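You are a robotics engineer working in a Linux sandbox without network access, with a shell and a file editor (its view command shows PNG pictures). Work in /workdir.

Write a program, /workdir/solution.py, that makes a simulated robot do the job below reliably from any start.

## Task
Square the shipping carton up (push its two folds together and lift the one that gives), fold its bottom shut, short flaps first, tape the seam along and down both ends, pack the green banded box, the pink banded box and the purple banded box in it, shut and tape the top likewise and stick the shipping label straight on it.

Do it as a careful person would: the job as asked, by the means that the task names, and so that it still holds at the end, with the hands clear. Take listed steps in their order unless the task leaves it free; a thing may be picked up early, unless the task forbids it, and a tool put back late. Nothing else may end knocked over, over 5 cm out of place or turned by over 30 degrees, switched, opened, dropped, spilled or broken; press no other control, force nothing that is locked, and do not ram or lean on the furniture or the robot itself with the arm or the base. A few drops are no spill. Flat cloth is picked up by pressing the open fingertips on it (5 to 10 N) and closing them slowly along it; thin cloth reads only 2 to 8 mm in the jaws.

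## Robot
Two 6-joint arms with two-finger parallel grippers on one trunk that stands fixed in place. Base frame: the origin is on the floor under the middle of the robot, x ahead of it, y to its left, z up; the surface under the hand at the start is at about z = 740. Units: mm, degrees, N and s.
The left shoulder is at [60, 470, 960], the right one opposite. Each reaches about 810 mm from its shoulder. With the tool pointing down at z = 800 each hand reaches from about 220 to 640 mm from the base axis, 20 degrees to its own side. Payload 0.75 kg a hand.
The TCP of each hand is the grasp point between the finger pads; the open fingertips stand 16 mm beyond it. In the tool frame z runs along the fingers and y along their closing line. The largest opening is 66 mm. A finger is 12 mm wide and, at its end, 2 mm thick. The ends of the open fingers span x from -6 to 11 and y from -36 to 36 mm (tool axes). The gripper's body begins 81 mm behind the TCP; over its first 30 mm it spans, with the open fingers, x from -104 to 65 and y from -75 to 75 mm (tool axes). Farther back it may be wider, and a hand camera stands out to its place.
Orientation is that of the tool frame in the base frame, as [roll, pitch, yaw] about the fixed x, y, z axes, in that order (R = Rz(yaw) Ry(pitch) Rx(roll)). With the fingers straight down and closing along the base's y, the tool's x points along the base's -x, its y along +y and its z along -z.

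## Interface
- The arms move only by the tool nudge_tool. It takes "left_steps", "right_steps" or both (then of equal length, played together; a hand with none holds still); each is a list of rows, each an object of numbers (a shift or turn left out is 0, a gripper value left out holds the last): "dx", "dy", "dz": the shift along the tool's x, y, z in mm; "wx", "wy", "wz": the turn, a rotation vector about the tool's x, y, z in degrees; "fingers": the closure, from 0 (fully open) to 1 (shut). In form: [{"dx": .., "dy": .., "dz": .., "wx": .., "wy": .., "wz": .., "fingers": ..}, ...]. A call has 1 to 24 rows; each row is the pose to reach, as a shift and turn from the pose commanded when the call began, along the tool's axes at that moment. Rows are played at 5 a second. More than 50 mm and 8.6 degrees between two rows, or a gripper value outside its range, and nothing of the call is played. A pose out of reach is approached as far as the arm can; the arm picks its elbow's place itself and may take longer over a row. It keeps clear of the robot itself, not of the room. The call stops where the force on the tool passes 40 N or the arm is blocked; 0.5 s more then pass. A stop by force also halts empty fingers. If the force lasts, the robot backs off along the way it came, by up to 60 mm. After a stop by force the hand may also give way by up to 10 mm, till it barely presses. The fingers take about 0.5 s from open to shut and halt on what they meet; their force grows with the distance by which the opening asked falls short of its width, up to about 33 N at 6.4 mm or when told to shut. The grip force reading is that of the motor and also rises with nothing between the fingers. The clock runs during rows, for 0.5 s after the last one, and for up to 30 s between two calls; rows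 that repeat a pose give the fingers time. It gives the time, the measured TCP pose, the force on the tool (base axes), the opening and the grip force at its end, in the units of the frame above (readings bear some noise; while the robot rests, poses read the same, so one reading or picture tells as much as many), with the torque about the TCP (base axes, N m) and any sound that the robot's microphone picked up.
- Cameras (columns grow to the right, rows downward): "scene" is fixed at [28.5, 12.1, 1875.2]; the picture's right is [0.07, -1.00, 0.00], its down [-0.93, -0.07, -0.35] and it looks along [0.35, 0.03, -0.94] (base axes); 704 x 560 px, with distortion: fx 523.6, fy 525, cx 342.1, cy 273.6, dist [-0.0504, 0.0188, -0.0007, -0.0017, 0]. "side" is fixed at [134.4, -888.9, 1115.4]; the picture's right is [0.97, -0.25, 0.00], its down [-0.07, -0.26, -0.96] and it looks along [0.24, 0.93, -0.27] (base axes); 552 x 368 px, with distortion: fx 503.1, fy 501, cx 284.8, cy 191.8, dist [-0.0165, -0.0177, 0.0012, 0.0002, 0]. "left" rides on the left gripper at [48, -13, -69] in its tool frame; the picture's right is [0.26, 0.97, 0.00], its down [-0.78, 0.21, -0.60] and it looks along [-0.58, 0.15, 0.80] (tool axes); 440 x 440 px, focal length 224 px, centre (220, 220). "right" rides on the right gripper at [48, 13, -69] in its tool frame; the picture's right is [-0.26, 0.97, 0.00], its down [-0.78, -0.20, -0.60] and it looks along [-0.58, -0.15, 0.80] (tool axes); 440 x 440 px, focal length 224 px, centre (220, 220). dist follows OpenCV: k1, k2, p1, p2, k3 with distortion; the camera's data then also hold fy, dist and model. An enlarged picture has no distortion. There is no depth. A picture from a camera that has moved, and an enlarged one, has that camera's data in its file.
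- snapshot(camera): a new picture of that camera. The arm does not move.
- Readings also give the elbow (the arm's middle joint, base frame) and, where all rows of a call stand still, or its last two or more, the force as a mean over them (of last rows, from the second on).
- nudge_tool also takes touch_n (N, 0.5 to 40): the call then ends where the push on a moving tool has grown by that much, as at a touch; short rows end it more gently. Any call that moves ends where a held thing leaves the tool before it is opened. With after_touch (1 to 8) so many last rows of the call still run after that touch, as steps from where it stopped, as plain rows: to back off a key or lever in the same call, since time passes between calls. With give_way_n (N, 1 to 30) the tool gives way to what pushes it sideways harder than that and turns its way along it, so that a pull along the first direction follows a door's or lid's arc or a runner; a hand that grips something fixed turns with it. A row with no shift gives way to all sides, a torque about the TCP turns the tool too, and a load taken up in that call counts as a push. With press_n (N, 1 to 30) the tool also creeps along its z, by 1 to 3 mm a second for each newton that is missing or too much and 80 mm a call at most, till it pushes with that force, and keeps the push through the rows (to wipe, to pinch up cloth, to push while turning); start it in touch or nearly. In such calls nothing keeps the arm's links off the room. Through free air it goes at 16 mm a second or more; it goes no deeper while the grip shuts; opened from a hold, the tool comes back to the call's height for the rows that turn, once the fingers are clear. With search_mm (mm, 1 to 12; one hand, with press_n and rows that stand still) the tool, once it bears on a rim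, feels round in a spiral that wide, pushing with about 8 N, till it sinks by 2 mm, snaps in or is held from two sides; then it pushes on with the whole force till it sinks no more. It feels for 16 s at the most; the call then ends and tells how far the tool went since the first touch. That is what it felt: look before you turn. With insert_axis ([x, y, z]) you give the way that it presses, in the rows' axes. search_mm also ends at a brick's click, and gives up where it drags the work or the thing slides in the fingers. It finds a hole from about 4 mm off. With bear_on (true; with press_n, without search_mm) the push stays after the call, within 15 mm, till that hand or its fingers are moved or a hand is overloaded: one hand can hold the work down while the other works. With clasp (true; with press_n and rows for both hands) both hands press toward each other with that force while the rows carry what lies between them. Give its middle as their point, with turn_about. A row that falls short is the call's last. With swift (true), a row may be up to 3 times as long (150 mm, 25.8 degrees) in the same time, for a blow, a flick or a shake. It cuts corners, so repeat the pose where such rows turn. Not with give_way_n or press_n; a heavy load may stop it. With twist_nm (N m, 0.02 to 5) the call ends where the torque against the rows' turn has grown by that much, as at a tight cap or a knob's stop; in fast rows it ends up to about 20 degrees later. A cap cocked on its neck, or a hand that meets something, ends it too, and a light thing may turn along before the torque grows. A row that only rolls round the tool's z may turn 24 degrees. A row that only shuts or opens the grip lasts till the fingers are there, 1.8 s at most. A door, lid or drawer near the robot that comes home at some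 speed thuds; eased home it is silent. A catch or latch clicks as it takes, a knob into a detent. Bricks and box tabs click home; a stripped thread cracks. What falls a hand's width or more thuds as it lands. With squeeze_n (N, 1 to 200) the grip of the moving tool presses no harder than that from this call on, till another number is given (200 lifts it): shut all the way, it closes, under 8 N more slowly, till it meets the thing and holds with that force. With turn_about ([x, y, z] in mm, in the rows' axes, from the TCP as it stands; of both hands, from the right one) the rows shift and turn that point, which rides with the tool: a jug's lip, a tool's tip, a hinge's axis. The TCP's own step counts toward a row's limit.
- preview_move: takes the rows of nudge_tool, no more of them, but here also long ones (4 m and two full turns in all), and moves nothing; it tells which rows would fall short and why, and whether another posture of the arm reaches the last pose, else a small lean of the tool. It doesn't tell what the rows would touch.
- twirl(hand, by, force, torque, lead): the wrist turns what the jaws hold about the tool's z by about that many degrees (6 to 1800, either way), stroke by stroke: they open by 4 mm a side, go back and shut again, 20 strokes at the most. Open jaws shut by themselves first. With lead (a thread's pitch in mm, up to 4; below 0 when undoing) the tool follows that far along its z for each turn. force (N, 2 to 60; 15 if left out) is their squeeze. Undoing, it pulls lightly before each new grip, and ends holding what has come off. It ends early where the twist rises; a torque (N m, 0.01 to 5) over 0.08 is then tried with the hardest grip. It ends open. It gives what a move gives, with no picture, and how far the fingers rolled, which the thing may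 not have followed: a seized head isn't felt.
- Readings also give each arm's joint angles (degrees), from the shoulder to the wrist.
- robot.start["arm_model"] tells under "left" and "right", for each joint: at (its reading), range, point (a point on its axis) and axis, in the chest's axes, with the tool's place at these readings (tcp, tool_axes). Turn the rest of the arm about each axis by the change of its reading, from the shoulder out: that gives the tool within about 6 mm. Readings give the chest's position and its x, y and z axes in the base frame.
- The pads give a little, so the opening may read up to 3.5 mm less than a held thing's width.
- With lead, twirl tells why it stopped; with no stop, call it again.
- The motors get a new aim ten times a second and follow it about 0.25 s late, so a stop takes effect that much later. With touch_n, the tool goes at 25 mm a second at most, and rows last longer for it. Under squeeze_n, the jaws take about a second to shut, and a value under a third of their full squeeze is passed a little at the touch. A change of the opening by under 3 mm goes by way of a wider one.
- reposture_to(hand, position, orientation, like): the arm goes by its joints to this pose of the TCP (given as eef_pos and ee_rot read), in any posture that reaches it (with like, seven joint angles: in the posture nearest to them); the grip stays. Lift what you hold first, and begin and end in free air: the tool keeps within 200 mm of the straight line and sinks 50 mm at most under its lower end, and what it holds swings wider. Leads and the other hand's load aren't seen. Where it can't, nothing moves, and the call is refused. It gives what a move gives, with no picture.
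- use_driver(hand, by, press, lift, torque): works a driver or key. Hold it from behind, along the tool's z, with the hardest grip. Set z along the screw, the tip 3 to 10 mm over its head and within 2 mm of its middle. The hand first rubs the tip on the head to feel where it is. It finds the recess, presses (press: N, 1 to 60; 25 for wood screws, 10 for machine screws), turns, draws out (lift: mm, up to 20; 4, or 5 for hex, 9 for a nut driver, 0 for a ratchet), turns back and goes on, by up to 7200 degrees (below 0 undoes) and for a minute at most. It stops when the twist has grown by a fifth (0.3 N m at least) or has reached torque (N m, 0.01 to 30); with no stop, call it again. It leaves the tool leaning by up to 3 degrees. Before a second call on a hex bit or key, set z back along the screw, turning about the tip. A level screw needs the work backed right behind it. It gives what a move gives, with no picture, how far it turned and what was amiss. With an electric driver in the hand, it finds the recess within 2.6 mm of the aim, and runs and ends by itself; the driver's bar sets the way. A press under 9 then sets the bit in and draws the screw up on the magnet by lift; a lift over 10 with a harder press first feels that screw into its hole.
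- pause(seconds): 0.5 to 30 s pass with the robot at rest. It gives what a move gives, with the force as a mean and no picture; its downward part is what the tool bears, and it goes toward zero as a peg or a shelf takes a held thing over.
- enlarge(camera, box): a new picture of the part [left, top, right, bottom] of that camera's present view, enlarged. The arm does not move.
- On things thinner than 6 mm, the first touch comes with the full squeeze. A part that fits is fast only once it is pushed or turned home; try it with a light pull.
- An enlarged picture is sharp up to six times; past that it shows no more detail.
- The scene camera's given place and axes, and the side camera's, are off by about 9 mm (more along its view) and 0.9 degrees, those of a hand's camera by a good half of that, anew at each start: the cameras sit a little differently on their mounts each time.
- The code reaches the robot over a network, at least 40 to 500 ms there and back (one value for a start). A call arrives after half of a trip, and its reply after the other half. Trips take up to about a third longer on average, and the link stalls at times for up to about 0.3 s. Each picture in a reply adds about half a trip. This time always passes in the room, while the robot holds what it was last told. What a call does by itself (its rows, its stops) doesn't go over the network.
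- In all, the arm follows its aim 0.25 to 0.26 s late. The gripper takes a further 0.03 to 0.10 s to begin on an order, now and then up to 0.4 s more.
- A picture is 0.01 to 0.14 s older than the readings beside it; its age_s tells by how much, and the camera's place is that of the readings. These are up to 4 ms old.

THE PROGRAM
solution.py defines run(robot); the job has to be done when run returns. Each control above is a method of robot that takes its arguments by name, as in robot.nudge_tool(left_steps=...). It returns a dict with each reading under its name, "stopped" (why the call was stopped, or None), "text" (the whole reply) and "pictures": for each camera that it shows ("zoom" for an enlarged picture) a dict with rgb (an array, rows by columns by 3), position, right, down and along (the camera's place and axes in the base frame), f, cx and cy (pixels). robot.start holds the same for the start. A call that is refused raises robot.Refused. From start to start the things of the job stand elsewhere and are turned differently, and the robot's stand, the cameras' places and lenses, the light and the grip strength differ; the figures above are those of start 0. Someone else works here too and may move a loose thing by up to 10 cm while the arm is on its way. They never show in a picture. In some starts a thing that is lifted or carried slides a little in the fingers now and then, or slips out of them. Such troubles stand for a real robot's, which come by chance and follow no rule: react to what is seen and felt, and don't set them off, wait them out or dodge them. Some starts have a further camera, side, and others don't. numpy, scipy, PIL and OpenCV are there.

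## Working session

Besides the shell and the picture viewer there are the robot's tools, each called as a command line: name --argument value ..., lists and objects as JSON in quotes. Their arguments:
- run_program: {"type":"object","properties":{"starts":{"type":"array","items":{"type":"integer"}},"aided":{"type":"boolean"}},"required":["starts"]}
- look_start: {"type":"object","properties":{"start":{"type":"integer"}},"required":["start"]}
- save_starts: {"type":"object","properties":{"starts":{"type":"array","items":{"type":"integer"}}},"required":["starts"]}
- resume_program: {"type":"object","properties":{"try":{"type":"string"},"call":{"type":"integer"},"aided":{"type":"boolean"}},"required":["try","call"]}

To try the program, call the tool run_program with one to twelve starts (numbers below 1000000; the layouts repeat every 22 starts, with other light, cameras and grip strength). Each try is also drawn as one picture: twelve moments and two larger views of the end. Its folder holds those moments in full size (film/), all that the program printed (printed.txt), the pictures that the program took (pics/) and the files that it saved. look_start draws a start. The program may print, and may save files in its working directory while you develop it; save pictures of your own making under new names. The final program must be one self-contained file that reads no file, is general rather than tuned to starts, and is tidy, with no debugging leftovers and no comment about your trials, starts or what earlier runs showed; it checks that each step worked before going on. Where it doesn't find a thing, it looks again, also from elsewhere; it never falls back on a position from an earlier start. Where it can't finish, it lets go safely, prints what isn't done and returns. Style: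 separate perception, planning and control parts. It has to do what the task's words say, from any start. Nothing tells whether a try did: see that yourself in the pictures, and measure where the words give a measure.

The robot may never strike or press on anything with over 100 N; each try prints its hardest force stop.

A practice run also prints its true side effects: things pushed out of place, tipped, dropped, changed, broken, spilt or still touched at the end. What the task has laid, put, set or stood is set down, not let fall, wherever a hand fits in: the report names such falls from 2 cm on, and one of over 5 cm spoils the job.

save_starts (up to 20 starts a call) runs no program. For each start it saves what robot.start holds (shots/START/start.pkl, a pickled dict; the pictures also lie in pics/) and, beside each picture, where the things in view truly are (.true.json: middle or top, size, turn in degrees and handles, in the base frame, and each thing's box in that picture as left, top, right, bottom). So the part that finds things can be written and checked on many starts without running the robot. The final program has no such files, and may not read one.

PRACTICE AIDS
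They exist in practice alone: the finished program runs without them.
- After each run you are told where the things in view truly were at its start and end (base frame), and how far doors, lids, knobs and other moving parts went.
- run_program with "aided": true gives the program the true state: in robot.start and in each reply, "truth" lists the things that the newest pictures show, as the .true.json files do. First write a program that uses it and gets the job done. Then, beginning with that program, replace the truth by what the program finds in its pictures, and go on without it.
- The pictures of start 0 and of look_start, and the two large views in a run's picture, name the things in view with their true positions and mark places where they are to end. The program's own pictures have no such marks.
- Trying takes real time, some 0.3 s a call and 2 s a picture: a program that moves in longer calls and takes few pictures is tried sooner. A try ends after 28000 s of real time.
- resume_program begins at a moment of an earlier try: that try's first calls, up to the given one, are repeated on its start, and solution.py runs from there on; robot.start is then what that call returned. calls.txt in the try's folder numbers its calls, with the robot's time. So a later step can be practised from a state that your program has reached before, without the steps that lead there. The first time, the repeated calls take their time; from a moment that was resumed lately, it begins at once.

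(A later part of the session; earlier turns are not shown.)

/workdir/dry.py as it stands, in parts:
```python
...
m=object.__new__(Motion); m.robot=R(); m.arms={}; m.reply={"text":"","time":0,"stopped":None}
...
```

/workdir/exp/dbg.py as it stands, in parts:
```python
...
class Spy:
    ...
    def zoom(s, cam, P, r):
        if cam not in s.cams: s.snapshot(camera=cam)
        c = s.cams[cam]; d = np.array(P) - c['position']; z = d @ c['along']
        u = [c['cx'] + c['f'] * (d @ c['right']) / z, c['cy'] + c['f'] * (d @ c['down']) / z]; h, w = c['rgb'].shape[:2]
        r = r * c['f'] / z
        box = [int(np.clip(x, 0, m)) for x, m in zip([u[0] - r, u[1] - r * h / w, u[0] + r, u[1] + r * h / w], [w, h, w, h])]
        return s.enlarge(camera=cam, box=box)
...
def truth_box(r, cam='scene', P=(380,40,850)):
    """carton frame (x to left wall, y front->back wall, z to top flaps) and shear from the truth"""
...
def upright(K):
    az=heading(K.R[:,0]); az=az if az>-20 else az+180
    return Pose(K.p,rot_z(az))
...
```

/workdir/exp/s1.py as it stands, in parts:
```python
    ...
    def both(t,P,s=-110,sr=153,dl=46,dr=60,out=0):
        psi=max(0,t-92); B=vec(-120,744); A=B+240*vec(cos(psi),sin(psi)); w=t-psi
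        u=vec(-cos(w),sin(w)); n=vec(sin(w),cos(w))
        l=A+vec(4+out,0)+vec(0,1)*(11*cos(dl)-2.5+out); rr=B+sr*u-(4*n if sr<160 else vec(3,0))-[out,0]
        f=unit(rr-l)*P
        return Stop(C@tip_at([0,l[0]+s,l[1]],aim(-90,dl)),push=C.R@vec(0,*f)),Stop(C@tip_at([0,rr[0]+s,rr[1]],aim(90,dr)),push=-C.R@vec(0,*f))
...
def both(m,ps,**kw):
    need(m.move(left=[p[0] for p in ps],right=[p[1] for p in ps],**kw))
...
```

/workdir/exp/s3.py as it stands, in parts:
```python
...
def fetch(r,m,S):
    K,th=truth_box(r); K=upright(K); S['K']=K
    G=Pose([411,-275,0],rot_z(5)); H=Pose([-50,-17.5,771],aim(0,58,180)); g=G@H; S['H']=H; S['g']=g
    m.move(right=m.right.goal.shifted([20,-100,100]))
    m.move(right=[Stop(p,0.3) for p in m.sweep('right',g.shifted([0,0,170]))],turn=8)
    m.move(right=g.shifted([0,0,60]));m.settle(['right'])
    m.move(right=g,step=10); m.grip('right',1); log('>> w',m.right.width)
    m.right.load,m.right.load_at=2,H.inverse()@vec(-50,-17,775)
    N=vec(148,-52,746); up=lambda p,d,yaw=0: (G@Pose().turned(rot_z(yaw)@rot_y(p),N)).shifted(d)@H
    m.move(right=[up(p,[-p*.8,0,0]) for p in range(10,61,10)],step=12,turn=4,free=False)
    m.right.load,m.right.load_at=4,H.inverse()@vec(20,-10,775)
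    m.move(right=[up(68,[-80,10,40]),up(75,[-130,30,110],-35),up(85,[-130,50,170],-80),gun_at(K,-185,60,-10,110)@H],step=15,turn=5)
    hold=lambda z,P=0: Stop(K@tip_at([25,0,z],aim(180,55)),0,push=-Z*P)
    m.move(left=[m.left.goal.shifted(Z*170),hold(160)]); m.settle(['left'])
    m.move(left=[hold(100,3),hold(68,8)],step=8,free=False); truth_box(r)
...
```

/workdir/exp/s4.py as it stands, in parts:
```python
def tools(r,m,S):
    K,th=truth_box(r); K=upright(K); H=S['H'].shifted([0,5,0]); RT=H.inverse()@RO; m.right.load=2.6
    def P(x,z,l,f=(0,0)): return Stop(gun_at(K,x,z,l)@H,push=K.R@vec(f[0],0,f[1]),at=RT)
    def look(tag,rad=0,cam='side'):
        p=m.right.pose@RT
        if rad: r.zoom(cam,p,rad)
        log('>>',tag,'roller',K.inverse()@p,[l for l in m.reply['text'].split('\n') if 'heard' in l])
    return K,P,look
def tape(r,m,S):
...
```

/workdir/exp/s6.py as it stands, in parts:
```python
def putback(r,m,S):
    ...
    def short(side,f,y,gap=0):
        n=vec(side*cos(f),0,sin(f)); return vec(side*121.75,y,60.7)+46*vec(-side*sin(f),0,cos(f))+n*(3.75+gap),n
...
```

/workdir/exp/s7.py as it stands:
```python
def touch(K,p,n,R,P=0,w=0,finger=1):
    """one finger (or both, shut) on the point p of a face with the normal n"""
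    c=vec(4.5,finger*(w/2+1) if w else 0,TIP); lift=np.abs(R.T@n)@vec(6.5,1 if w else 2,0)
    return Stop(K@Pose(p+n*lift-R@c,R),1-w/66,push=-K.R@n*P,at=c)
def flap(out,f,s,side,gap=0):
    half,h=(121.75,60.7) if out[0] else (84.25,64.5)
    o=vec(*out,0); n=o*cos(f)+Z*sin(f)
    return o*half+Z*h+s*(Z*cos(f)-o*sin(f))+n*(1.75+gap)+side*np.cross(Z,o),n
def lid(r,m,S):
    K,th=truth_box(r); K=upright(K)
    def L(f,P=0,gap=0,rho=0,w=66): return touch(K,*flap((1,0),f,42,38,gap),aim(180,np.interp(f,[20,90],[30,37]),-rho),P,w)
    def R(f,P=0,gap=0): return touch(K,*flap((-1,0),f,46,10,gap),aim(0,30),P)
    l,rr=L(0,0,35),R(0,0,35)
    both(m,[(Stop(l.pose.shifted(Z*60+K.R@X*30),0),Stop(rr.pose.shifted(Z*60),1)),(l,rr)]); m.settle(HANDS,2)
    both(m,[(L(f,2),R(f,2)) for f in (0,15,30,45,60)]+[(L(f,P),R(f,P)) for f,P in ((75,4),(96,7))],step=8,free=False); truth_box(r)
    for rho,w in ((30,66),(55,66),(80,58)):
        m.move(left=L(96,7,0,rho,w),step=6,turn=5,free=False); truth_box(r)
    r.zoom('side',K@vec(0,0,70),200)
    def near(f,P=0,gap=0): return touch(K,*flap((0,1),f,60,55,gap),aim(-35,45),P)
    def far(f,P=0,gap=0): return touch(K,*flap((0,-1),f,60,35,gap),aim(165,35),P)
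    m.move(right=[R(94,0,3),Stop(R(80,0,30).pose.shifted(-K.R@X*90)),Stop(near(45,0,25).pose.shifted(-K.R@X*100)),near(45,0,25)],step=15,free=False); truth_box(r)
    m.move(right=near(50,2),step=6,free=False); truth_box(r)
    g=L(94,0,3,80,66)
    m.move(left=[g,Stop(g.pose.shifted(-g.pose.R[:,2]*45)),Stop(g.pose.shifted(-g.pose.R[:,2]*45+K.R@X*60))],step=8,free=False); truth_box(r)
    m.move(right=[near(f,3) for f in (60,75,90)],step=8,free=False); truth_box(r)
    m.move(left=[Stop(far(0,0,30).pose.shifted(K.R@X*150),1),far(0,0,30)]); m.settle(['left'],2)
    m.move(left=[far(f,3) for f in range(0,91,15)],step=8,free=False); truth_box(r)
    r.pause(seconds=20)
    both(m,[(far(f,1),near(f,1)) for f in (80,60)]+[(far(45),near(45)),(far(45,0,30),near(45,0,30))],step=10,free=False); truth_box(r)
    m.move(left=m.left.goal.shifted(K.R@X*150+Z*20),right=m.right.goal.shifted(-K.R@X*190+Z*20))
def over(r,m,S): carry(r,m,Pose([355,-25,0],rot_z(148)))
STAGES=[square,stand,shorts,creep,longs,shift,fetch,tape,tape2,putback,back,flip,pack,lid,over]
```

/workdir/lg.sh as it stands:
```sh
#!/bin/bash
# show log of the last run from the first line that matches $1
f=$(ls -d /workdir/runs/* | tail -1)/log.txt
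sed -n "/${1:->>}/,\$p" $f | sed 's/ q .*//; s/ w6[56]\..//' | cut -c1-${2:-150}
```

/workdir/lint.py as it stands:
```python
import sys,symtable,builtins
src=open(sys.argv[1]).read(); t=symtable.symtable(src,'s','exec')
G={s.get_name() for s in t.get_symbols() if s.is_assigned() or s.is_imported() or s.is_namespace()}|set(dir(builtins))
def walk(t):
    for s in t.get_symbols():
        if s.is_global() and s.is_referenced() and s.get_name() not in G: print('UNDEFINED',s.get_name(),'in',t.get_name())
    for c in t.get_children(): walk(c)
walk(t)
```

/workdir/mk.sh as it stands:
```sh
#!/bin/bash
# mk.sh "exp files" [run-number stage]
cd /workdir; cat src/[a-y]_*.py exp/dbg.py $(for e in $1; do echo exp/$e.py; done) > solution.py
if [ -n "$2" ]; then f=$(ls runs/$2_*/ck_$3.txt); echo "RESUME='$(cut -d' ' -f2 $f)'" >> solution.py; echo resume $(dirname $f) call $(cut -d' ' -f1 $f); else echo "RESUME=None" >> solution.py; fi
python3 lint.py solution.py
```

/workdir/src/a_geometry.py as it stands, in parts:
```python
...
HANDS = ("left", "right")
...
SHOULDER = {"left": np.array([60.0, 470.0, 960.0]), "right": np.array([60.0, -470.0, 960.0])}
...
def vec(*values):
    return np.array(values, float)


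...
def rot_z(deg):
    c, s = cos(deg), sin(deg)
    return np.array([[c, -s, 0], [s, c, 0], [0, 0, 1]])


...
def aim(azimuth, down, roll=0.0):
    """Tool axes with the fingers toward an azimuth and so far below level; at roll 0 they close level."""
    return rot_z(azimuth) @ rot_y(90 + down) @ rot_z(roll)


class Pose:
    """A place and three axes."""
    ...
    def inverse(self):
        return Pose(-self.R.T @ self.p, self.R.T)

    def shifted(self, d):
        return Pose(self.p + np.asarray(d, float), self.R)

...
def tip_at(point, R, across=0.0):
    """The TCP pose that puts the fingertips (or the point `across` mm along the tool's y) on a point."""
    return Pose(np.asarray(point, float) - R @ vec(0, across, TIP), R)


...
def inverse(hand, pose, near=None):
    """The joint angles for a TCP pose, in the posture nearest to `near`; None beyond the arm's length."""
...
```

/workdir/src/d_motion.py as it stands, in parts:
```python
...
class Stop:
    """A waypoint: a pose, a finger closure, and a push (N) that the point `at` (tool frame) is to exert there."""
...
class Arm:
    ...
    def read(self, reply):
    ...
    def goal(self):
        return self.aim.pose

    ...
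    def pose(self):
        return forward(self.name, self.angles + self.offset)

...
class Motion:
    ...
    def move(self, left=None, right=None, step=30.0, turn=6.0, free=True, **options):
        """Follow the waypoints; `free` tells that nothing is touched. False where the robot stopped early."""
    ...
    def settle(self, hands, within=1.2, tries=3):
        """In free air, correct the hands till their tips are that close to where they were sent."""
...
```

```bash
cd /workdir; python3 - <<'EOF'
s=open('exp/s7.py').read()
a=s.index('def lid'); b=s.index('def over')
s=s[:a]+'''def lid(r,m,S):
    K,th=truth_box(r); K=upright(K); x=K.R@X
    def L(f,P=0,gap=0,rho=0,w=66): return touch(K,*flap((1,0),f,42,-38,gap),aim(180,np.interp(f,[20,90],[30,35]),rho),P,w,-1)
    def R(f,P=0,gap=0): return touch(K,*flap((-1,0),f,46,35,gap),aim(-30,np.interp(f,[20,90],[35,45])),P)
    def near(f,P=0,gap=0): return touch(K,*flap((0,1),f,64,45,gap),aim(-45,45),P)
    def far(f,P=0,gap=0): return touch(K,*flap((0,-1),f,64,35,gap),aim(165,35),P)
    l,rr=L(0,0,35),R(0,0,35)
    both(m,[(Stop(l.pose.shifted(Z*60+x*30),0),Stop(rr.pose.shifted(Z*60),1)),(l,rr)]); m.settle(HANDS,2)
    both(m,[(L(f,3),R(f,3)) for f in (0,15,30,45,60)]+[(L(f,P),R(f,P)) for f,P in ((75,4),(96,8),(98,13))],step=8,free=False); truth_box(r)
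    for rho,w in ((30,66),(55,66),(80,58)):
        m.move(left=L(98,13,0,rho,w),step=6,turn=5,free=False); truth_box(r)
    r.zoom('side',K@vec(0,0,70),200)
    m.move(right=[R(94,0,3),Stop(R(94,0,40).pose.shifted(-x*95)),Stop(near(0,0,25).pose.shifted(-x*125)),near(0,0,25)],step=20,free=False); truth_box(r)
    m.settle(['right'],2)
    for fs in ((0,15),(30,45),(60,75,90)):
        m.move(right=[near(f,4.5) for f in fs],step=8,free=False); truth_box(r)
    m.move(right=near(90,10),free=False)
    g=L(94,0,3,55,66)
    m.move(left=[L(98,3,0,55,66),g,Stop(g.pose.shifted(-g.pose.R[:,2]*45)),Stop(g.pose.shifted(-g.pose.R[:,2]*45+x*70))],step=8,free=False); truth_box(r)
    m.move(left=[Stop(far(0,0,30).pose.shifted(x*150),1),far(0,0,30)]); m.settle(['left'],2)
    m.move(left=[far(f,4.5) for f in range(0,91,15)],step=8,free=False); truth_box(r)
    r.pause(seconds=10)
    both(m,[(far(f,1),near(f,1)) for f in (80,60)]+[(far(45),near(45)),(far(45,0,30),near(45,0,30))],step=10,free=False); truth_box(r)
    m.move(left=m.left.goal.shifted(K.R@X*150+Z*20),right=m.right.goal.shifted(-K.R@X*190+Z*20))
'''+s[b:]
open('exp/s7.py','w').write(s)
EOF
./mk.sh "s1 s2 s3 s4 s5 s6 s7" 040 pack; python3 dry.py "{k:Pose([370,80,806.5],rot_z(90)) for k in ('over','pack','lid')}"; python3 - <<'EOF'
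import numpy as np
exec(open('/workdir/src/a_geometry.py').read()); np.set_printoptions(precision=0,suppress=True)
for c in ((370,80),(370,30),(370,-20)):
  K=Pose([*c,806],rot_z(90))
  for R in ((-30,35),(-30,45),(-45,45),(-45,55),(0,30),(0,60),(20,30)):
    print(c,R,[int(inverse('right',K@tip_at(p,aim(*R)))[4]) for p in ([-160,-35,107],[-76,-35,62],[-170,-35,100],[-170,110,128],[-45,110,128],[-45,20,70])])
EOF
```

```text
resume runs/040_start14 call 273
(370, 80) (-30, 35) [15, 10, 16, 8, 10, 7]
(370, 80) (-30, 45) [15, 10, 15, 9, 17, 9]
(370, 80) (-45, 45) [10, 12, 8, 21, 30, 18]
(370, 80) (-45, 55) [26, 27, 24, 30, 39, 30]
(370, 80) (0, 30) [48, 41, 49, 38, 27, 35]
(370, 80) (0, 60) [51, 48, 50, 41, 45, 45]
(370, 80) (20, 30) [68, 62, 68, 57, 49, 55]
(370, 30) (-30, 35) [20, 16, 22, 9, 9, 12]
(370, 30) (-30, 45) [18, 10, 18, 8, 13, 5]
(370, 30) (-45, 45) [6, 7, 5, 18, 26, 13]
(370, 30) (-45, 55) [23, 21, 21, 27, 35, 24]
(370, 30) (0, 30) [53, 45, 54, 44, 31, 39]
(370, 30) (0, 60) [51, 46, 50, 42, 42, 42]
(370, 30) (20, 30) [71, 64, 72, 62, 52, 58]
(370, -20) (-30, 35) [26, 21, 28, 11, 8, 17]
(370, -20) (-30, 45) [22, 12, 23, 11, 10, 5]
(370, -20) (-45, 45) [7, 2, 7, 15, 23, 9]
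(370, -20) (-45, 55) [21, 17, 20, 26, 31, 19]
(370, -20) (0, 30) [58, 49, 59, 51, 36, 44]
(370, -20) (0, 60) [52, 45, 51, 45, 41, 40]
(370, -20) (20, 30) [75, 67, 75, 68, 55, 61]Traceback (most recent call last):
  File "/workdir/dry.py", line 23, in <module>
    G['truth_box']=lambda *a,**k:(DRY[f.__name__],90); worst.clear(); f(m.robot,m,S)
                                                                      ~^^^^^^^^^^^^^
  File "<string>", line 761, in lid
  File "<string>", line 282, in move
  File "<string>", line 225, in commands
x.Trouble: the left arm cannot reach [421. 155. 901.]
```

```bash
cd /workdir; python3 - <<'EOF'
s=open('exp/s7.py').read()
a=s.index('def lid'); b=s.index('def over')
s=s[:a]+'''def lid(r,m,S):
    K,th=truth_box(r); K=upright(K); x=K.R@X
    def R(f,P=0,gap=0,rho=0,w=66): return touch(K,*flap((-1,0),f,42,-38,gap),aim(0,np.interp(f,[20,90],[30,35]),rho),P,w,-1)
    def L(f,P=0,gap=0): return touch(K,*flap((1,0),f,46,-15,gap),aim(180,30),P)
    def near(f,P=0,gap=0): return touch(K,*flap((0,1),f,64,35,gap),aim(-50,62),P)
    def far(f,P=0,gap=0): return touch(K,*flap((0,-1),f,64,45,gap),aim(160,35),P)
    l,rr=L(0,0,35),R(0,0,35)
    both(m,[(Stop(l.pose.shifted(Z*60+x*30),1),Stop(rr.pose.shifted(Z*60),0)),(l,rr)]); m.settle(HANDS,2)
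    both(m,[(L(f,3),R(f,3)) for f in (0,15,30,45,60)]+[(L(f,P),R(f,P)) for f,P in ((75,4),(96,8),(98,13))],step=8,free=False); truth_box(r)
    for rho,w in ((30,66),(55,66),(80,58)):
        m.move(right=R(98,13,0,rho,w),step=6,turn=5,free=False); truth_box(r)
    m.move(left=[L(94,0,3),Stop(L(94,0,40).pose.shifted(x*95)),Stop(far(0,0,25).pose.shifted(x*125)),far(0,0,25)],step=20,free=False); truth_box(r)
    m.settle(['left'],2)
    for fs in ((0,15),(30,45),(60,75,90)):
        m.move(left=[far(f,4.5) for f in fs],step=8,free=False); truth_box(r)
    m.move(left=far(90,10),free=False)
    g=R(94,0,3,55,66)
    m.move(right=[R(98,3,0,55,66),g,Stop(g.pose.shifted(-g.pose.R[:,2]*45)),Stop(g.pose.shifted(-g.pose.R[:,2]*45-x*70))],step=8,free=False); truth_box(r)
    n=near(0,0,25)
    m.move(right=[Stop(K@tip_at([-190,90,150],aim(0,62)),1),Stop(n.pose.shifted(-x*130)),n]); m.settle(['right'],2)
    m.move(right=[near(f,4.5) for f in range(0,91,15)],step=8,free=False); truth_box(r)
    r.pause(seconds=10)
    both(m,[(far(f,1),near(f,1)) for f in (80,60)]+[(far(45),near(45)),(far(45,0,30),near(45,0,30))],step=10,free=False); truth_box(r)
    m.move(left=m.left.goal.shifted(K.R@X*150+Z*20),right=m.right.goal.shifted(-K.R@X*190+Z*20))
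'''+s[b:]
open('exp/s7.py','w').write(s)
EOF
./mk.sh "s1 s2 s3 s4 s5 s6 s7" 040 pack; python3 dry.py "{k:Pose([370,80,806.5],rot_z(90)) for k in ('over','pack','lid')}" 2>&1 | tail -3
```

```text
resume runs/040_start14 call 273
lid margin/reach/q5 {'left': array([ 32., 527.,  44.]), 'right': array([ 35., 516.,  31.])}
over margin/reach/q5 {'left': array([ 43., 443.,   8.]), 'right': array([ 24., 541.,  35.])}
```

resume_program --try "040_start14" --call 273 --aided true

```text
start 14: the program ran to its end; ended at 830 s after 48 calls; force stops 1, the hardest at 40 N; side effects: none; picture: runs/044_start14/film.png
truly, at the start (base frame, mm): shipping carton middle [378.0, 113.0, 742.0], turned -90.0 degrees; green banded box middle [517.0, 448.0, 800.0], turned 81.0 degrees; shipping carton inside top [319.0, 113.0, 826.0], turned -90.0 degrees; pink banded box middle [418.0, 461.0, 800.0], turned 83.0 degrees; purple banded box middle [319.0, 473.0, 800.0], turned 85.0 degrees; shipping label middle [413.0, -417.0, 821.0], turned -90.0 degrees; shipping carton back bottom flap middle [271.0, -52.0, 751.0], turned to 0.0 degrees (shut 90.0, open 0.0); shipping carton back wall middle [378.0, -52.0, 751.0], turned to 178.0 degrees (shut 90.0, open 0.0); shipping carton right bottom flap middle [275.0, -90.0, 745.0], turned to -0.0 degrees (shut 90.0, open 0.0); shipping carton front bottom flap middle [271.0, 113.0, 742.0], turned to 0.0 degrees (shut 90.0, open 0.0); goods board middle [418.0, 461.0, 743.0], turned 83.0 degrees; shipping carton left bottom flap middle [275.0, 151.0, 749.0], turned to 0.0 degrees (shut 90.0, open 0.0); shipping carton right wall middle [378.0, -90.0, 745.0], turned to 2.0 degrees (shut 90.0, open 0.0);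 shipping carton left wall middle [378.0, 150.0, 749.0], turned to 2.0 degrees (shut 90.0, open 0.0); shipping carton back top flap middle [485.0, -52.0, 751.0], turned to 0.0 degrees (shut 90.0, open 0.0); shipping carton front top flap middle [485.0, 113.0, 742.0], turned to 0.0 degrees (shut 90.0, open 0.0)
truly, at the end (base frame, mm): shipping carton middle [443.0, 52.0, 806.0], turned -43.0 degrees; green banded box middle [384.0, -11.0, 797.0], turned 47.0 degrees; shipping carton inside top [386.0, -10.0, 748.0], turned -43.0 degrees; pink banded box middle [325.0, 48.0, 801.0], turned 47.0 degrees; purple banded box middle [456.0, -63.0, 801.0], turned 48.0 degrees; shipping label middle [413.0, -417.0, 821.0], turned -90.0 degrees; shipping carton right wall middle [476.0, -93.0, 806.0], turned to 89.4 degrees (shut 90.0, open 0.0); shipping carton left wall middle [296.0, 72.0, 806.0], turned to 89.4 degrees (shut 90.0, open 0.0); shipping carton right top flap middle [445.0, -65.0, 873.0], turned to 82.3 degrees (shut 90.0, open 0.0); shipping carton left top flap middle [327.0, 45.0, 875.0], turned to 78.9 degrees (shut 90.0, open 0.0); shipping carton right bottom flap middle [445.0, -65.0, 745.0], turned to 89.7 degrees (shut 90.0, open 0.0); shipping carton back wall middle [329.0, -73.0, 806.0], turned to 90.6 degrees (shut 90.0, open 0.0); shipping carton back top flap middle [337.0, -64.0, 911.0], turned to 15.5 degrees (shut 90.0, open 0.0); red tape gun middle [415.0, -268.0, 775.0], turned 5.0 degrees; shipping carton front top flap middle [438.0, 47.0, 912.0], turned to 10.3 degrees (shut 90.0, open 0.0); shipping carton front bottom flap middle [414.0, 22.0, 742.0], turned to 90.0 degrees (shut 90.0, open 0.0)
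truly, parts that move: shipping carton back bottom flap turns from 90 (shut) to 0 (open) degrees: 0 at the start, 0 to 90 on the way, 90 at the end; shipping carton back wall turns from 90 (shut) to 0 (open) degrees: 178 at the start, 90.5 to 178 on the way, 90.6 at the end; shipping carton right bottom flap turns from 90 (shut) to 0 (open) degrees: -0 at the start, -0 to 89.8 on the way, 89.7 at the end; shipping carton front bottom flap turns from 90 (shut) to 0 (open) degrees: 0 at the start, 0 to 90.1 on the way, 90 at the end; shipping carton left bottom flap turns from 90 (shut) to 0 (open) degrees: 0 at the start, 0 to 89.8 on the way, 89.7 at the end; shipping carton right wall turns from 90 (shut) to 0 (open) degrees: 2 at the start, 2 to 89.5 on the way, 89.4 at the end; shipping carton left wall turns from 90 (shut) to 0 (open) degrees: 2 at the start, 2 to 89.5 on the way, 89.4 at the end; shipping carton back top flap turns from 90 (shut) to 0 (open) degrees: 0 at the start, -1.5 to 33.7 on the way, 15.5 at the end
```

```bash
cd /workdir; ./lg.sh '>>' 150 | sed 's/x_z.*th [0-9]*//; s/..B=90 //g' | sed -n '7,40p'
```

```text
  #279 t750 l tip 389 238 917 err -0.2 -1.2 1.4 r0.5 F 11 -1 -6 w0.0
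  #280 t755 l tip 385 151 872 err 3.3 1.7 -2.6 r1.5 F -3 0 10 w0.0
  #280 t755 r tip 290 6 872 err 0.2 -1.0 -4.0 r1.2 F -2 0 12
#281 >> box [367.7  79.6 806.2] az 86.5  baT=-2 frT=-1 leT=99 riT=100
  #282 t757 r tip 298 15 885 err 1.2 -2.8 -3.5 r1.3 F -2 0 6
#283 >> box [367.7  79.6 806.2] az 86.5  baT=-2 frT=-1 leT=99 riT=100
  #284 t759 r tip 309 20 892 err 1.3 -3.3 -3.9 r3.7 F -6 -8 13
#285 >> box [367.7  79.6 806.2] az 86.5  baT=13 frT=-1 leT=99 riT=100
  #286 t761 r tip 324 19 889 err -13.0 4.7 -2.7 r3.7 F -8 -2 13 w59.7
#287 >> box [367.7  79.6 806.2] az 86.5  baT=30 frT=-1 leT=99 riT=100
  #288 t767 l tip 483 134 938 err -0.3 1.1 5.9 r0.3 F -13 5 1 w0.0
  #289 t768 l tip 482 116 938 err -0.2 -0.6 6.0 r0.3 F -12 6 0 w0.0
#290 >> box [367.7  79.6 806.2] az 86.5  baT=31 frT=-1 leT=82 riT=100
  #291 t769 l tip 482 116 938 err -1.5 -0.1 0.3 r0.4 F 6 -2 3 w0.0
  #292 t771 l tip 439 118 937 err 3.9 3.7 -1.9 r0.7 F 19 -6 -4 w0.0
#293 >> box [363.1  83.1 806.2] az 89.0  baT=32 frT=9 leT=83 riT=100
  #294 t772 l tip 411 119 924 err 18.2 10.6 10.2 r3.1 F 24 -5 6 w0.0
#295 >> box [356.4  87.3 806.2] az 92.2  baT=32 frT=13 leT=83 riT=100
  #296 t775 l tip 388 121 881 err 37.0 15.2 22.6 r6.3 F 21 -1 18 w0.0
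#297 >> box [353.9  88.1 806.3] az 93.3  baT=34 frT=26 leT=85 riT=100
  #298 t776 l tip 388 121 881 err 37.2 16.2 18.3 r6.7 F 21 -4 19 w0.0
  #299 t782 r tip 304 -87 923 err -2.0 -0.5 -0.8 r0.6 F 7 7 -3
#300 >> box [321.1  77.6 806.2] az 109.1  baT=16 frT=11 leT=80 riT=83
  #301 t787 r tip 250 26 937 err 0.6 0.4 3.0 r0.7 F -3 -12 -2 w0.2
  #302 t788 r tip 251 52 937 err -1.0 1.4 1.5 r0.7 F -3 -13 -2 w0.2
  #303 t789 r tip 251 52 937 err -1.3 1.6 0.9 r0.2 F -4 -13 -1 w0.2
  #304 t790 r tip 251 52 937 err -1.4 0.2 -1.1 r0.2 F 2 14 2 w0.2
  #305 t794 r tip 347 47 878 err -69.6 25.3 59.9 r5.8 F -1 -2 -1 w0.2
     !! ['stopped in row 16 (right hand): the force on the tool passed its limit at 40 N (the readings are from after the stop); the commanded pose is
#306 >> box [343.1  90.1 806.2] az 113.7  baT=17 frT=11 leT=80 riT=83
  #308 t808 l tip 432 118 945 err 27.6 26.6 11.5 r4.8 F -12 3 0 w0.0
  #308 t808 r tip 305 50 942 err 5.8 -1.6 -6.6 r0.9 F 2 2 -6 w0.2
#309 >> box [382.1 101.7 806.2] az 122.7  baT=16 frT=10 leT=79 riT=82
  #310 t811 l tip 440 268 965 err 14.2 28.1 6.3 r4.6 F 13 0 -3 w0.0
```

```bash
cd /workdir; python3 - <<'EOF'
s=open('exp/s7.py').read()
a=s.index('def lid'); b=s.index('def over')
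s=s[:a]+'''def lid(r,m,S):
    K,th=truth_box(r); K=upright(K); x=K.R@X; y=K.R@Y
    def R(f,P=0,gap=0,rho=0,w=66,Q=0):
        s=touch(K,*flap((-1,0),f,np.interp(f,[30,90],[46,36]),42,gap),aim(0,30,-rho),P,w,1); s.push=s.push+y*Q; return s
    def L(f,P=0,gap=0): return touch(K,*flap((1,0),f,46,25,gap),aim(180,30),P)
    def near(f,P=0,gap=0): return touch(K,*flap((0,1),f,64,35,gap),aim(-50,62),P)
    def far(f,P=0,gap=0,s=64): return touch(K,*flap((0,-1),f,s,45,gap),aim(165,35),P)
    l,rr=L(0,0,35),R(0,0,35)
    both(m,[(Stop(l.pose.shifted(Z*60+x*30),1),Stop(rr.pose.shifted(Z*60),0)),(l,rr)]); m.settle(HANDS,2)
    both(m,[(L(f,3),R(f,3)) for f in (0,15,30,45,60)]+[(L(f,P),R(f,P)) for f,P in ((75,4),(96,8),(98,13))],step=8,free=False); truth_box(r)
    for rho,w,Q in ((48,66,0),(62,54,5),(68,44,5),(70,34,4)):
        m.move(right=R(98,13,0,rho,w,Q),step=6,turn=5,free=False); truth_box(r)
    r.zoom('side',K@vec(0,0,70),200)
    m.move(left=[L(94,0,3),Stop(L(94,0,30).pose.shifted(x*100)),Stop(far(45,0,25).pose.shifted(x*110)),far(45,0,25)],step=20,free=False); truth_box(r)
    m.move(left=far(58,4),step=6,free=False); truth_box(r)
    g=R(96,0,2,70,60)
    m.move(right=[R(98,3,0,70,50),g,Stop(g.pose.shifted(-g.pose.R[:,2]*45)),Stop(g.pose.shifted(-g.pose.R[:,2]*45-x*60))],step=8,free=False); truth_box(r)
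    m.move(left=[far(f,4.5) for f in (65,75,90)]+[far(90,12)],step=8,free=False); truth_box(r)
    n=near(0,0,25)
    m.move(right=[Stop(K@tip_at([-190,90,150],aim(0,62)),1),Stop(n.pose.shifted(-x*130)),n]); m.settle(['right'],2)
    m.move(right=[near(f,4.5) for f in range(0,91,15)],step=8,free=False); truth_box(r)
    r.pause(seconds=10)
    both(m,[(far(f,1),near(f,1)) for f in (80,60)]+[(far(45),near(45)),(far(45,0,30),near(45,0,30))],step=10,free=False); truth_box(r)
    m.move(left=m.left.goal.shifted(K.R@X*150+Z*20),right=m.right.goal.shifted(-K.R@X*190+Z*20))
'''+s[b:]
open('exp/s7.py','w').write(s)
EOF
./mk.sh "s1 s2 s3 s4 s5 s6 s7" 040 pack; python3 dry.py "{k:Pose([370,80,806.5],rot_z(90)) for k in ('over','pack','lid')}" 2>&1 | tail -3
```

```text
resume runs/040_start14 call 273
  File "<string>", line 282, in move
  File "<string>", line 225, in commands
x.Trouble: the right arm cannot reach [419.  -7. 897.]
```

```bash
cd /workdir; python3 - <<'EOF'
import numpy as np
exec(open('/workdir/src/a_geometry.py').read()); np.set_printoptions(precision=0,suppress=True)
for az in (90,75,105):
  K=Pose([370,80,806],rot_z(az))
  for h,p,R in (('right',[-86,-20,80],(0,30,0)),('right',[-86,-20,80],(0,30,-70)),('right',[-86,20,80],(0,30,70)),('left',[86,20,80],(180,30,0)),('left',[86,20,80],(180,30,-70)),('left',[45,60,120],(-160,35,0)),('left',[45,110,120],(-150,45,0)),('right',[-60,-100,128],(20,30,0)),('right',[-60,-100,128],(25,25,0)),('right',[-60,-20,70],(25,35,0))):
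    P=K@tip_at(p,aim(*R)); print(az,h,p,R,inverse(h,P),int(np.linalg.norm(P.p-200*P.R[:,2]-SHOULDER[h])))
EOF
```

```text
90 right [-86, -20, 80] (0, 30, 0) [  40.   30.  100.   88.   42. -119.] 432
90 right [-86, -20, 80] (0, 30, -70) [ 40.  30. 100.  88.  42. 171.] 432
90 right [-86, 20, 80] (0, 30, 70) [ 44.  26. 108.  95.  39. -54.] 402
90 left [86, 20, 80] (180, 30, 0) [  22.   15.  129.   87.   54. -137.] 314
90 left [86, 20, 80] (180, 30, -70) [ 22.  15. 129.  87.  54. -67.] 314
90 left [45, 60, 120] (-160, 35, 0) [  43.   -2.  137.  107.   23. -124.] 275
90 left [45, 110, 120] (-150, 45, 0) [ 60.  -9. 138.   1.   6.  -1.] 273
90 right [-60, -100, 128] (20, 30, 0) [ 34.  52.  48.  62.  73. -93.] 574
90 right [-60, -100, 128] (25, 25, 0) [ 32.  58.  40.  66.  80. -94.] 587
90 right [-60, -20, 70] (25, 35, 0) [  39.   44.   72.   62.   64. -105.] 523
75 right [-86, -20, 80] (0, 30, 0) [  47.   24.  113.  118.   27. -135.] 383
75 right [-86, -20, 80] (0, 30, -70) [ 47.  24. 113. 118.  27. 155.] 383
75 right [-86, 20, 80] (0, 30, 70) [ 53.  21. 117. 129.  25. -73.] 366
75 left [86, 20, 80] (180, 30, 0) [  19.   23.  113.   71.   66. -131.] 382
75 left [86, 20, 80] (180, 30, -70) [ 19.  23. 113.  71.  66. -61.] 382
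75 left [45, 60, 120] (-160, 35, 0) [  32.    3.  131.   83.   41. -118.] 306
75 left [45, 110, 120] (-150, 45, 0) [ 44.  -9. 138.  64.  24. -85.] 272
75 right [-60, -100, 128] (20, 30, 0) [  34.   35.   80.   70.   53. -101.] 500
75 right [-60, -100, 128] (25, 25, 0) [  33.   39.   77.   75.   60. -107.] 509
75 right [-60, -20, 70] (25, 35, 0) [  42.   35.   91.   73.   47. -108.] 466
105 right [-86, -20, 80] (0, 30, 0) [  36.   40.   81.   72.   58. -111.] 496
105 right [-86, -20, 80] (0, 30, -70) [ 36.  40.  81.  72.  58. 179.] 496
105 right [-86, 20, 80] (0, 30, 70) [ 38.  34.  93.  76.  55. -46.] 459
105 left [86, 20, 80] (180, 30, 0) [  31.    8.  141.  114.   41. -146.] 258
105 left [86, 20, 80] (180, 30, -70) [ 31.   8. 141. 114.  41. -76.] 258
105 left [45, 60, 120] (-160, 35, 0) [  57.   -3.  138. -169.   10.  171.] 272
105 left [45, 110, 120] (-150, 45, 0) [ 73.  -3. 131. -62.  22.  81.] 304
105 right [-60, -100, 128] (20, 30, 0) None 648
105 right [-60, -100, 128] (25, 25, 0) None 663
105 right [-60, -20, 70] (25, 35, 0) [  38.   60.   41.   55.   85. -100.] 585
```

```bash
cd /workdir; python3 - <<'EOF'
s=open('exp/s7.py').read()
a=s.index('def lid'); b=s.index('def over')
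s=s[:a]+'''def lid(r,m,S):
    K,th=truth_box(r); K=upright(K); x=K.R@X; y=K.R@Y
    def L(f,P=0,gap=0,rho=0,w=66,Q=0):
        s=touch(K,*flap((1,0),f,np.interp(f,[30,90],[46,36]),42,gap),aim(180,30,-rho),P,w,1); s.push=s.push-y*Q; return s
    def R(f,P=0,gap=0): return touch(K,*flap((-1,0),f,46,25,gap),aim(0,30),P)
    def near(f,P=0,gap=0): return touch(K,*flap((0,1),f,64,35,gap),aim(-50,62),P)
    def far(f,P=0,gap=0,s=64): return touch(K,*flap((0,-1),f,s,45,gap),aim(165,35),P)
    l,rr=L(0,0,35),R(0,0,35)
    both(m,[(Stop(l.pose.shifted(Z*60+x*30),0),Stop(rr.pose.shifted(Z*60),1)),(l,rr)]); m.settle(HANDS,2)
    both(m,[(L(f,3),R(f,3)) for f in (0,15,30,45,60)]+[(L(f,P),R(f,P)) for f,P in ((75,4),(96,8),(98,13))],step=8,free=False); truth_box(r)
    for rho,w,Q in ((48,66,0),(62,54,5),(68,44,5),(70,34,4)):
        m.move(left=L(98,13,0,rho,w,Q),step=6,turn=5,free=False); truth_box(r)
    n=near(45,0,25)
    m.move(right=[R(94,0,3),Stop(R(94,0,30).pose.shifted(-x*90)),K@tip_at([-160,60,140],aim(0,62)),Stop(n.pose.shifted(-x*70)),n],step=20,free=False); truth_box(r)
    m.move(right=near(58,4),step=6,free=False); truth_box(r)
    g=L(96,0,2,70,60)
    m.move(left=[L(98,3,0,70,50),g,Stop(g.pose.shifted(-g.pose.R[:,2]*45)),Stop(g.pose.shifted(-g.pose.R[:,2]*45+x*60))],step=8,free=False); truth_box(r)
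    m.move(right=[near(f,4.5) for f in (65,75,90)]+[near(90,12)],step=8,free=False); truth_box(r)
    n=far(0,0,25)
    m.move(left=[Stop(n.pose.shifted(x*150),1),n]); m.settle(['left'],2)
    m.move(left=[far(f,4.5) for f in range(0,91,15)],step=8,free=False); truth_box(r)
    r.pause(seconds=10)
    both(m,[(far(f,1),near(f,1)) for f in (80,60)]+[(far(45),near(45)),(far(45,0,30),near(45,0,30))],step=10,free=False); truth_box(r)
    m.move(left=m.left.goal.shifted(K.R@X*150+Z*20),right=[K@tip_at([-200,60,140],aim(0,62))])
'''+s[b:]
open('exp/s7.py','w').write(s)
EOF
./mk.sh "s1 s2 s3 s4 s5 s6 s7" 040 pack; python3 dry.py "{k:Pose([370,80,806.5],rot_z(90)) for k in ('over','pack','lid')}" 2>&1 | tail -3
```

```text
resume runs/040_start14 call 273
lid margin/reach/q5 {'left': array([ 29., 512.,  44.]), 'right': array([ 35., 516.,  40.])}
over margin/reach/q5 {'left': array([ 46., 430.,   8.]), 'right': array([ 24., 541.,  35.])}
```

resume_program --try "040_start14" --call 273 --aided true

```text
start 14: the program ran to its end; ended at 824 s after 42 calls; force stops 0; side effects: none; picture: runs/045_start14/film.png
truly, at the start (base frame, mm): shipping carton middle [378.0, 113.0, 742.0], turned -90.0 degrees; green banded box middle [517.0, 448.0, 800.0], turned 81.0 degrees; shipping carton inside top [319.0, 113.0, 826.0], turned -90.0 degrees; pink banded box middle [418.0, 461.0, 800.0], turned 83.0 degrees; purple banded box middle [319.0, 473.0, 800.0], turned 85.0 degrees; shipping label middle [413.0, -417.0, 821.0], turned -90.0 degrees; shipping carton back bottom flap middle [271.0, -52.0, 751.0], turned to 0.0 degrees (shut 90.0, open 0.0); shipping carton back wall middle [378.0, -52.0, 751.0], turned to 178.0 degrees (shut 90.0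, open 0.0); shipping carton right bottom flap middle [275.0, -90.0, 745.0], turned to -0.0 degrees (shut 90.0, open 0.0); shipping carton front bottom flap middle [271.0, 113.0, 742.0], turned to 0.0 degrees (shut 90.0, open 0.0); goods board middle [418.0, 461.0, 743.0], turned 83.0 degrees; shipping carton left bottom flap middle [275.0, 151.0, 749.0], turned to 0.0 degrees (shut 90.0, open 0.0); shipping carton right wall middle [378.0, -90.0, 745.0], turned to 2.0 degrees (shut 90.0, open 0.0); shipping carton left wall middle [378.0, 150.0, 749.0], turned to 2.0 degrees (shut 90.0, open 0.0); shipping carton back top flap middle [485.0, -52.0, 751.0], turned to 0.0 degrees (shut 90.0, open 0.0); shipping carton front top flap middle [485.0, 113.0, 742.0], turned to 0.0 degrees (shut 90.0, open 0.0)
truly, at the end (base frame, mm): shipping carton middle [398.0, 34.0, 806.0], turned -37.0 degrees; green banded box middle [349.0, -37.0, 797.0], turned 53.0 degrees; shipping carton inside top [348.0, -34.0, 748.0], turned -37.0 degrees; pink banded box middle [284.0, 17.0, 801.0], turned 54.0 degrees; purple banded box middle [424.0, -81.0, 801.0], turned 55.0 degrees; shipping label middle [413.0, -417.0, 821.0], turned -90.0 degrees; shipping carton right wall middle [448.0, -108.0, 806.0], turned to 88.2 degrees (shut 90.0, open 0.0); shipping carton left wall middle [252.0, 38.0, 806.0], turned to 88.2 degrees (shut 90.0, open 0.0); shipping carton right top flap middle [413.0, -84.0, 868.0], turned to 88.7 degrees (shut 90.0, open 0.0); shipping carton left top flap middle [287.0, 14.0, 868.0], turned to 88.7 degrees (shut 90.0, open 0.0); shipping carton right bottom flap middle [413.0, -84.0, 745.0], turned to 89.7 degrees (shut 90.0, open 0.0); shipping carton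 front top flap middle [378.0, 7.0, 897.0], turned to 52.4 degrees (shut 90.0, open 0.0); red tape gun middle [415.0, -268.0, 775.0], turned 5.0 degrees; shipping carton back top flap middle [321.0, -78.0, 896.0], turned to 52.7 degrees (shut 90.0, open 0.0); shipping carton back wall middle [302.0, -104.0, 806.0], turned to 91.8 degrees (shut 90.0, open 0.0); tape gun board middle [428.0, -347.0, 743.0], turned -90.0 degrees
truly, parts that move: shipping carton back bottom flap turns from 90 (shut) to 0 (open) degrees: 0 at the start, 0 to 90 on the way, 90 at the end; shipping carton back wall turns from 90 (shut) to 0 (open) degrees: 178 at the start, 91.8 to 178 on the way, 91.8 at the end; shipping carton right bottom flap turns from 90 (shut) to 0 (open) degrees: -0 at the start, -0 to 89.8 on the way, 89.7 at the end; shipping carton front bottom flap turns from 90 (shut) to 0 (open) degrees: 0 at the start, 0 to 90.1 on the way, 90 at the end; shipping carton left bottom flap turns from 90 (shut) to 0 (open) degrees: 0 at the start, 0 to 89.8 on the way, 89.7 at the end; shipping carton right wall turns from 90 (shut) to 0 (open) degrees: 2 at the start, 2 to 88.2 on the way, 88.2 at the end; shipping carton left wall turns from 90 (shut) to 0 (open) degrees: 2 at the start, 2 to 88.2 on the way, 88.2 at the end; shipping carton back top flap turns from 90 (shut) to 0 (open) degrees: 0 at the start, -1.5 to 90.3 on the way, 52.7 at the end
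```

```bash
cd /workdir; ./lg.sh '>>' 150 | sed 's/x_z.*th [0-9]*//; s/..B=90 //g' | sed -n '7,44p'
```

```text
  #278 t753 r tip 388 5 872 err -1.0 0.1 -3.2 r1.3 F -3 -2 16 w0.0
#279 >> box [369.1  79.1 806.2] az 88.1  baT=-2 frT=-1 leT=99 riT=100
  #280 t756 l tip 309 153 893 err 2.1 2.9 -2.6 r3.5 F 0 -1 4
#281 >> box [369.1  79.1 806.2] az 88.1  baT=8 frT=-1 leT=99 riT=100
  #282 t758 l tip 319 153 890 err -3.9 1.2 -1.9 r4.9 F -17 7 18 w52.7
#283 >> box [369.3  79.1 806.2] az 88.1  baT=22 frT=-1 leT=98 riT=100
  #284 t760 l tip 324 155 887 err -4.0 -2.1 -0.6 r2.5 F -12 0 17 w42.6
#285 >> box [369.3  79.1 806.2] az 88.1  baT=38 frT=-1 leT=96 riT=100
  #286 t761 l tip 326 157 882 err -4.3 -4.0 0.3 r2.3 F -7 -4 13 w33.1
#287 >> box [369.3  79.  806.2] az 88.2  baT=51 frT=-1 leT=96 riT=100
  #288 t767 r tip 303 -39 941 err -1.5 -0.5 3.1 r0.7 F -5 -10 -2 w0.0
  #289 t769 r tip 309 49 938 err -1.1 -0.4 1.3 r0.5 F -5 -13 -2 w0.0
#290 >> box [369.4  79.1 806.2] az 88.2  baT=53 frT=-1 leT=96 riT=89
  #291 t771 r tip 336 48 909 err 3.2 -2.3 0.3 r0.5 F -8 -15 2 w0.0
#292 >> box [371.   80.7 806.2] az 88.0  baT=55 frT=-1 leT=97 riT=89
  #293 t776 l tip 327 250 919 err -2.6 -0.7 0.5 r0.6 F 7 -1 -4 w60.2
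#294 >> box [371.9  80.9 806.2] az 87.9  baT=54 frT=-1 leT=86 riT=89
  #295 t779 r tip 347 47 878 err 3.2 -1.1 0.5 r0.5 F 2 5 14 w0.0
#296 >> box [371.8  81.  806.2] az 87.8  baT=90 frT=-1 leT=90 riT=90
  #297 t783 l tip 482 116 938 err -2.6 -4.6 5.6 r0.2 F -12 6 1 w0.0
  #298 t784 l tip 482 116 938 err -1.2 -1.8 0.9 r0.1 F 2 0 4 w0.0
  #299 t785 l tip 482 116 938 err -1.4 1.0 -2.1 r0.7 F -9 3 1 w0.0
  #300 t786 l tip 482 116 938 err 0.6 2.3 -4.8 r0.7 F 2 0 -5 w0.0
  #301 t791 l tip 388 120 881 err 2.6 2.3 -1.1 r0.3 F 3 0 10 w0.0
#302 >> box [362.   85.5 806.2] az 92.3  baT=90 frT=90 leT=90 riT=90
  #304 t805 l tip 432 118 945 err 1.2 0.6 1.3 r0.4 F -10 4 0 w0.0
  #304 t805 r tip 305 50 942 err -0.3 2.1 -3.6 r0.7 F 2 2 -6 w0.0
#305 >> box [362.   85.3 806.2] az 92.3  baT=53 frT=53 leT=89 riT=89
  #306 t808 l tip 440 268 965 err -0.5 2.2 -5.2 r0.6 F 9 -2 -4 w0.0
  #306 t808 r tip 296 -118 946 err -0.6 0.1 1.5 r0.8 F 8 8 -1 w0.0
>> checkpoint lid 306
>> ==== over
#307 >> box [362.   85.3 806.2] az 92.3  baT=53 frT=53 leT=89 riT=89
  #308 t810 l tip 356 245 896 err 2.0 -0.4 2.8 r0.8 F 10 -3 -3 w0.0
  #308 t810 r tip 368 -75 896 err -1.9 2.0 2.1 r0.4 F -7 -7 1 w0.0
  #309 t812 l tip 356 232 836 err 2.0 -2.5 2.8 r0.4 F 2 1 4 w0.0
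  #309 t812 r tip 368 -62 836 err -1.2 0.9 0.7 r0.1 F 2 1 3 w0.0
  #310 t813 l tip 356 232 836 err -1.1 -0.2 -1.1 r0.5 F 3 -1 2 w0.0
```

```bash
cd /workdir
cat > exp/s8.py <<'EOF'
def fetch2(r,m,S): fetch(r,m,S)
def tape3(r,m,S): tape(r,m,S)
def tape4(r,m,S):
    K,P,look=tools(r,m,S); l=56
    m.move(right=[P(120,80,45,(0,-1)),P(138,78,52),P(143,60,l),P(141,44,l)],step=5,turn=4,free=False); look('free')
    m.move(right=P(136.5,42,l,(-5,0)),step=4,free=False); look('press')
    for z in (14,-12):
        m.move(right=P(136.5,z,l,(-5,0)),step=5,free=False); look(z)
    look('down',130)
    m.move(right=[P(160,0,50),P(170,120,30)],step=10,turn=4,free=False); look('off')
    m.move(right=P(-60,120,0),step=30,turn=6)
    m.move(left=[Stop(m.left.goal),Stop(m.left.goal.shifted(Z*60),0),K@tip_at([200,-40,100],aim(160,35))]); r.snapshot(camera='left'); r.zoom('side',K@vec(-123,0,40),90); truth_box(r)
def putback2(r,m,S): putback(r,m,S); truth_box(r); r.zoom('side',[413,-417,821],110); r.zoom('scene',[413,-417,821],130)
STAGES=[over,fetch2,tape3,tape4,putback2]
EOF
./mk.sh "s1 s2 s3 s4 s5 s6 s7 s8" 045 over; python3 dry.py "{k:Pose([350,-35,806.5],rot_z(143)) for k in ('fetch2','tape3','tape4','putback2')}" 2>&1 | tail -4
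```

```text
resume runs/045_start14 call 315
  File "<string>", line 788, in tape4
  File "<string>", line 282, in move
  File "<string>", line 225, in commands
x.Trouble: the left arm cannot reach [227. 117. 919.]
```

```bash
cd /workdir; sed -i 's/K@tip_at(\[200,-40,100\],aim(160,35))\]); r.snapshot/tip_at([330,170,1000],aim(-70,50))]); r.snapshot/' exp/s8.py; ./mk.sh "s1 s2 s3 s4 s5 s6 s7 s8" 045 over; python3 dry.py "{k:Pose([350,-35,806.5],rot_z(143)) for k in ('fetch2','tape3','tape4','putback2')}" 2>&1 | tail -4
```

```text
resume runs/045_start14 call 315
fetch2 margin/reach/q5 {'right': array([  3., 566.,  15.]), 'left': array([ 43., 485.,  13.])}
tape3 margin/reach/q5 {'left': array([ 41., 468.,  20.]), 'right': array([ 47., 497.,  16.])}
tape4 margin/reach/q5 {'right': array([ 24., 542.,  24.]), 'left': array([ 41., 451.,  40.])}
putback2 margin/reach/q5 {'left': array([ 44., 326.,  40.]), 'right': array([  3., 566.,  15.])}
```

```bash
cd /workdir; python3 - <<'EOF'
s=open('exp/s3.py').read()
s=s.replace("    G=Pose([411,-275,0],rot_z(5)); H=","    r.zoom('scene',[411,-275,775],200); g=r.T['red tape gun']\n    G=Pose([*g['centre'][:2],0],rot_z(g['yaw'])); H=")
open('exp/s3.py','w').write(s)
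EOF
./mk.sh "s1 s2 s3 s4 s5 s6 s7 s8" 045 over
```

```text
resume runs/045_start14 call 315
```

resume_program --try "045_start14" --call 315 --aided true

```text
start 14: the program ran to its end; ended at 842 s after 12 calls; force stops 0; side effects: tape gun is still touched; picture: runs/046_start14/film.png
truly, at the start (base frame, mm): shipping carton middle [378.0, 113.0, 742.0], turned -90.0 degrees; green banded box middle [517.0, 448.0, 800.0], turned 81.0 degrees; shipping carton inside top [319.0, 113.0, 826.0], turned -90.0 degrees; pink banded box middle [418.0, 461.0, 800.0], turned 83.0 degrees; purple banded box middle [319.0, 473.0, 800.0], turned 85.0 degrees; shipping label middle [413.0, -417.0, 821.0], turned -90.0 degrees; shipping carton back bottom flap middle [271.0, -52.0, 751.0], turned to 0.0 degrees (shut 90.0, open 0.0); shipping carton back wall middle [378.0, -52.0, 751.0], turned to 178.0 degrees (shut 90.0, open 0.0); shipping carton right bottom flap middle [275.0, -90.0, 745.0], turned to -0.0 degrees (shut 90.0, open 0.0); shipping carton front bottom flap middle [271.0, 113.0, 742.0], turned to 0.0 degrees (shut 90.0, open 0.0); goods board middle [418.0, 461.0, 743.0], turned 83.0 degrees; shipping carton left bottom flap middle [275.0, 151.0, 749.0], turned to 0.0 degrees (shut 90.0, open 0.0); shipping carton right wall middle [378.0, -90.0, 745.0], turned to 2.0 degrees (shut 90.0, open 0.0); shipping carton left wall middle [378.0, 150.0, 749.0], turned to 2.0 degrees (shut 90.0, open 0.0); shipping carton back top flap middle [485.0, -52.0, 751.0], turned to 0.0 degrees (shut 90.0, open 0.0); shipping carton front top flap middle [485.0, 113.0, 742.0], turned to 0.0 degrees (shut 90.0, open 0.0)
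truly, at the end (base frame, mm): shipping carton middle [399.0, 35.0, 806.0], turned -37.0 degrees; green banded box middle [350.0, -36.0, 797.0], turned 53.0 degrees; shipping carton inside top [348.0, -32.0, 748.0], turned -37.0 degrees; pink banded box middle [285.0, 18.0, 801.0], turned 54.0 degrees; purple banded box middle [425.0, -80.0, 801.0], turned 55.0 degrees; shipping label middle [413.0, -417.0, 821.0], turned -90.0 degrees; shipping carton left wall middle [252.0, 38.0, 806.0], turned to 88.2 degrees (shut 90.0, open 0.0); red tape gun middle [461.0, -261.0, 886.0], turned 3.0 degrees; shipping carton left top flap middle [287.0, 15.0, 868.0], turned to 88.7 degrees (shut 90.0, open 0.0); shipping carton front top flap middle [379.0, 9.0, 897.0], turned to 52.4 degrees (shut 90.0, open 0.0); shipping carton back top flap middle [322.0, -76.0, 896.0], turned to 52.7 degrees (shut 90.0, open 0.0); shipping carton back wall middle [302.0, -103.0, 806.0], turned to 91.8 degrees (shut 90.0, open 0.0); tape gun board middle [428.0, -347.0, 743.0], turned -90.0 degrees; label feeder middle [439.0, -417.0, 783.0], turned -90.0 degrees; shipping carton right top flap middle [414.0, -83.0, 868.0], turned to 88.7 degrees (shut 90.0, open 0.0); shipping carton right wall middle [448.0, -107.0, 806.0], turned to 88.2 degrees (shut 90.0, open 0.0)
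truly, parts that move: shipping carton back bottom flap turns from 90 (shut) to 0 (open) degrees: 0 at the start, 0 to 90 on the way, 90 at the end; shipping carton back wall turns from 90 (shut) to 0 (open) degrees: 178 at the start, 91.8 to 178 on the way, 91.8 at the end; shipping carton right bottom flap turns from 90 (shut) to 0 (open) degrees: -0 at the start, -0 to 89.8 on the way, 89.7 at the end; shipping carton front bottom flap turns from 90 (shut) to 0 (open) degrees: 0 at the start, 0 to 90.1 on the way, 90 at the end; shipping carton left bottom flap turns from 90 (shut) to 0 (open) degrees: 0 at the start, 0 to 89.8 on the way, 89.7 at the end; shipping carton right wall turns from 90 (shut) to 0 (open) degrees: 2 at the start, 2 to 88.2 on the way, 88.2 at the end; shipping carton left wall turns from 90 (shut) to 0 (open) degrees: 2 at the start, 2 to 88.2 on the way, 88.2 at the end; shipping carton back top flap turns from 90 (shut) to 0 (open) degrees: 0 at the start, -1.5 to 90.3 on the way, 52.7 at the end
TROUBLE the right arm cannot reach [ 433. -259.  998.]
```

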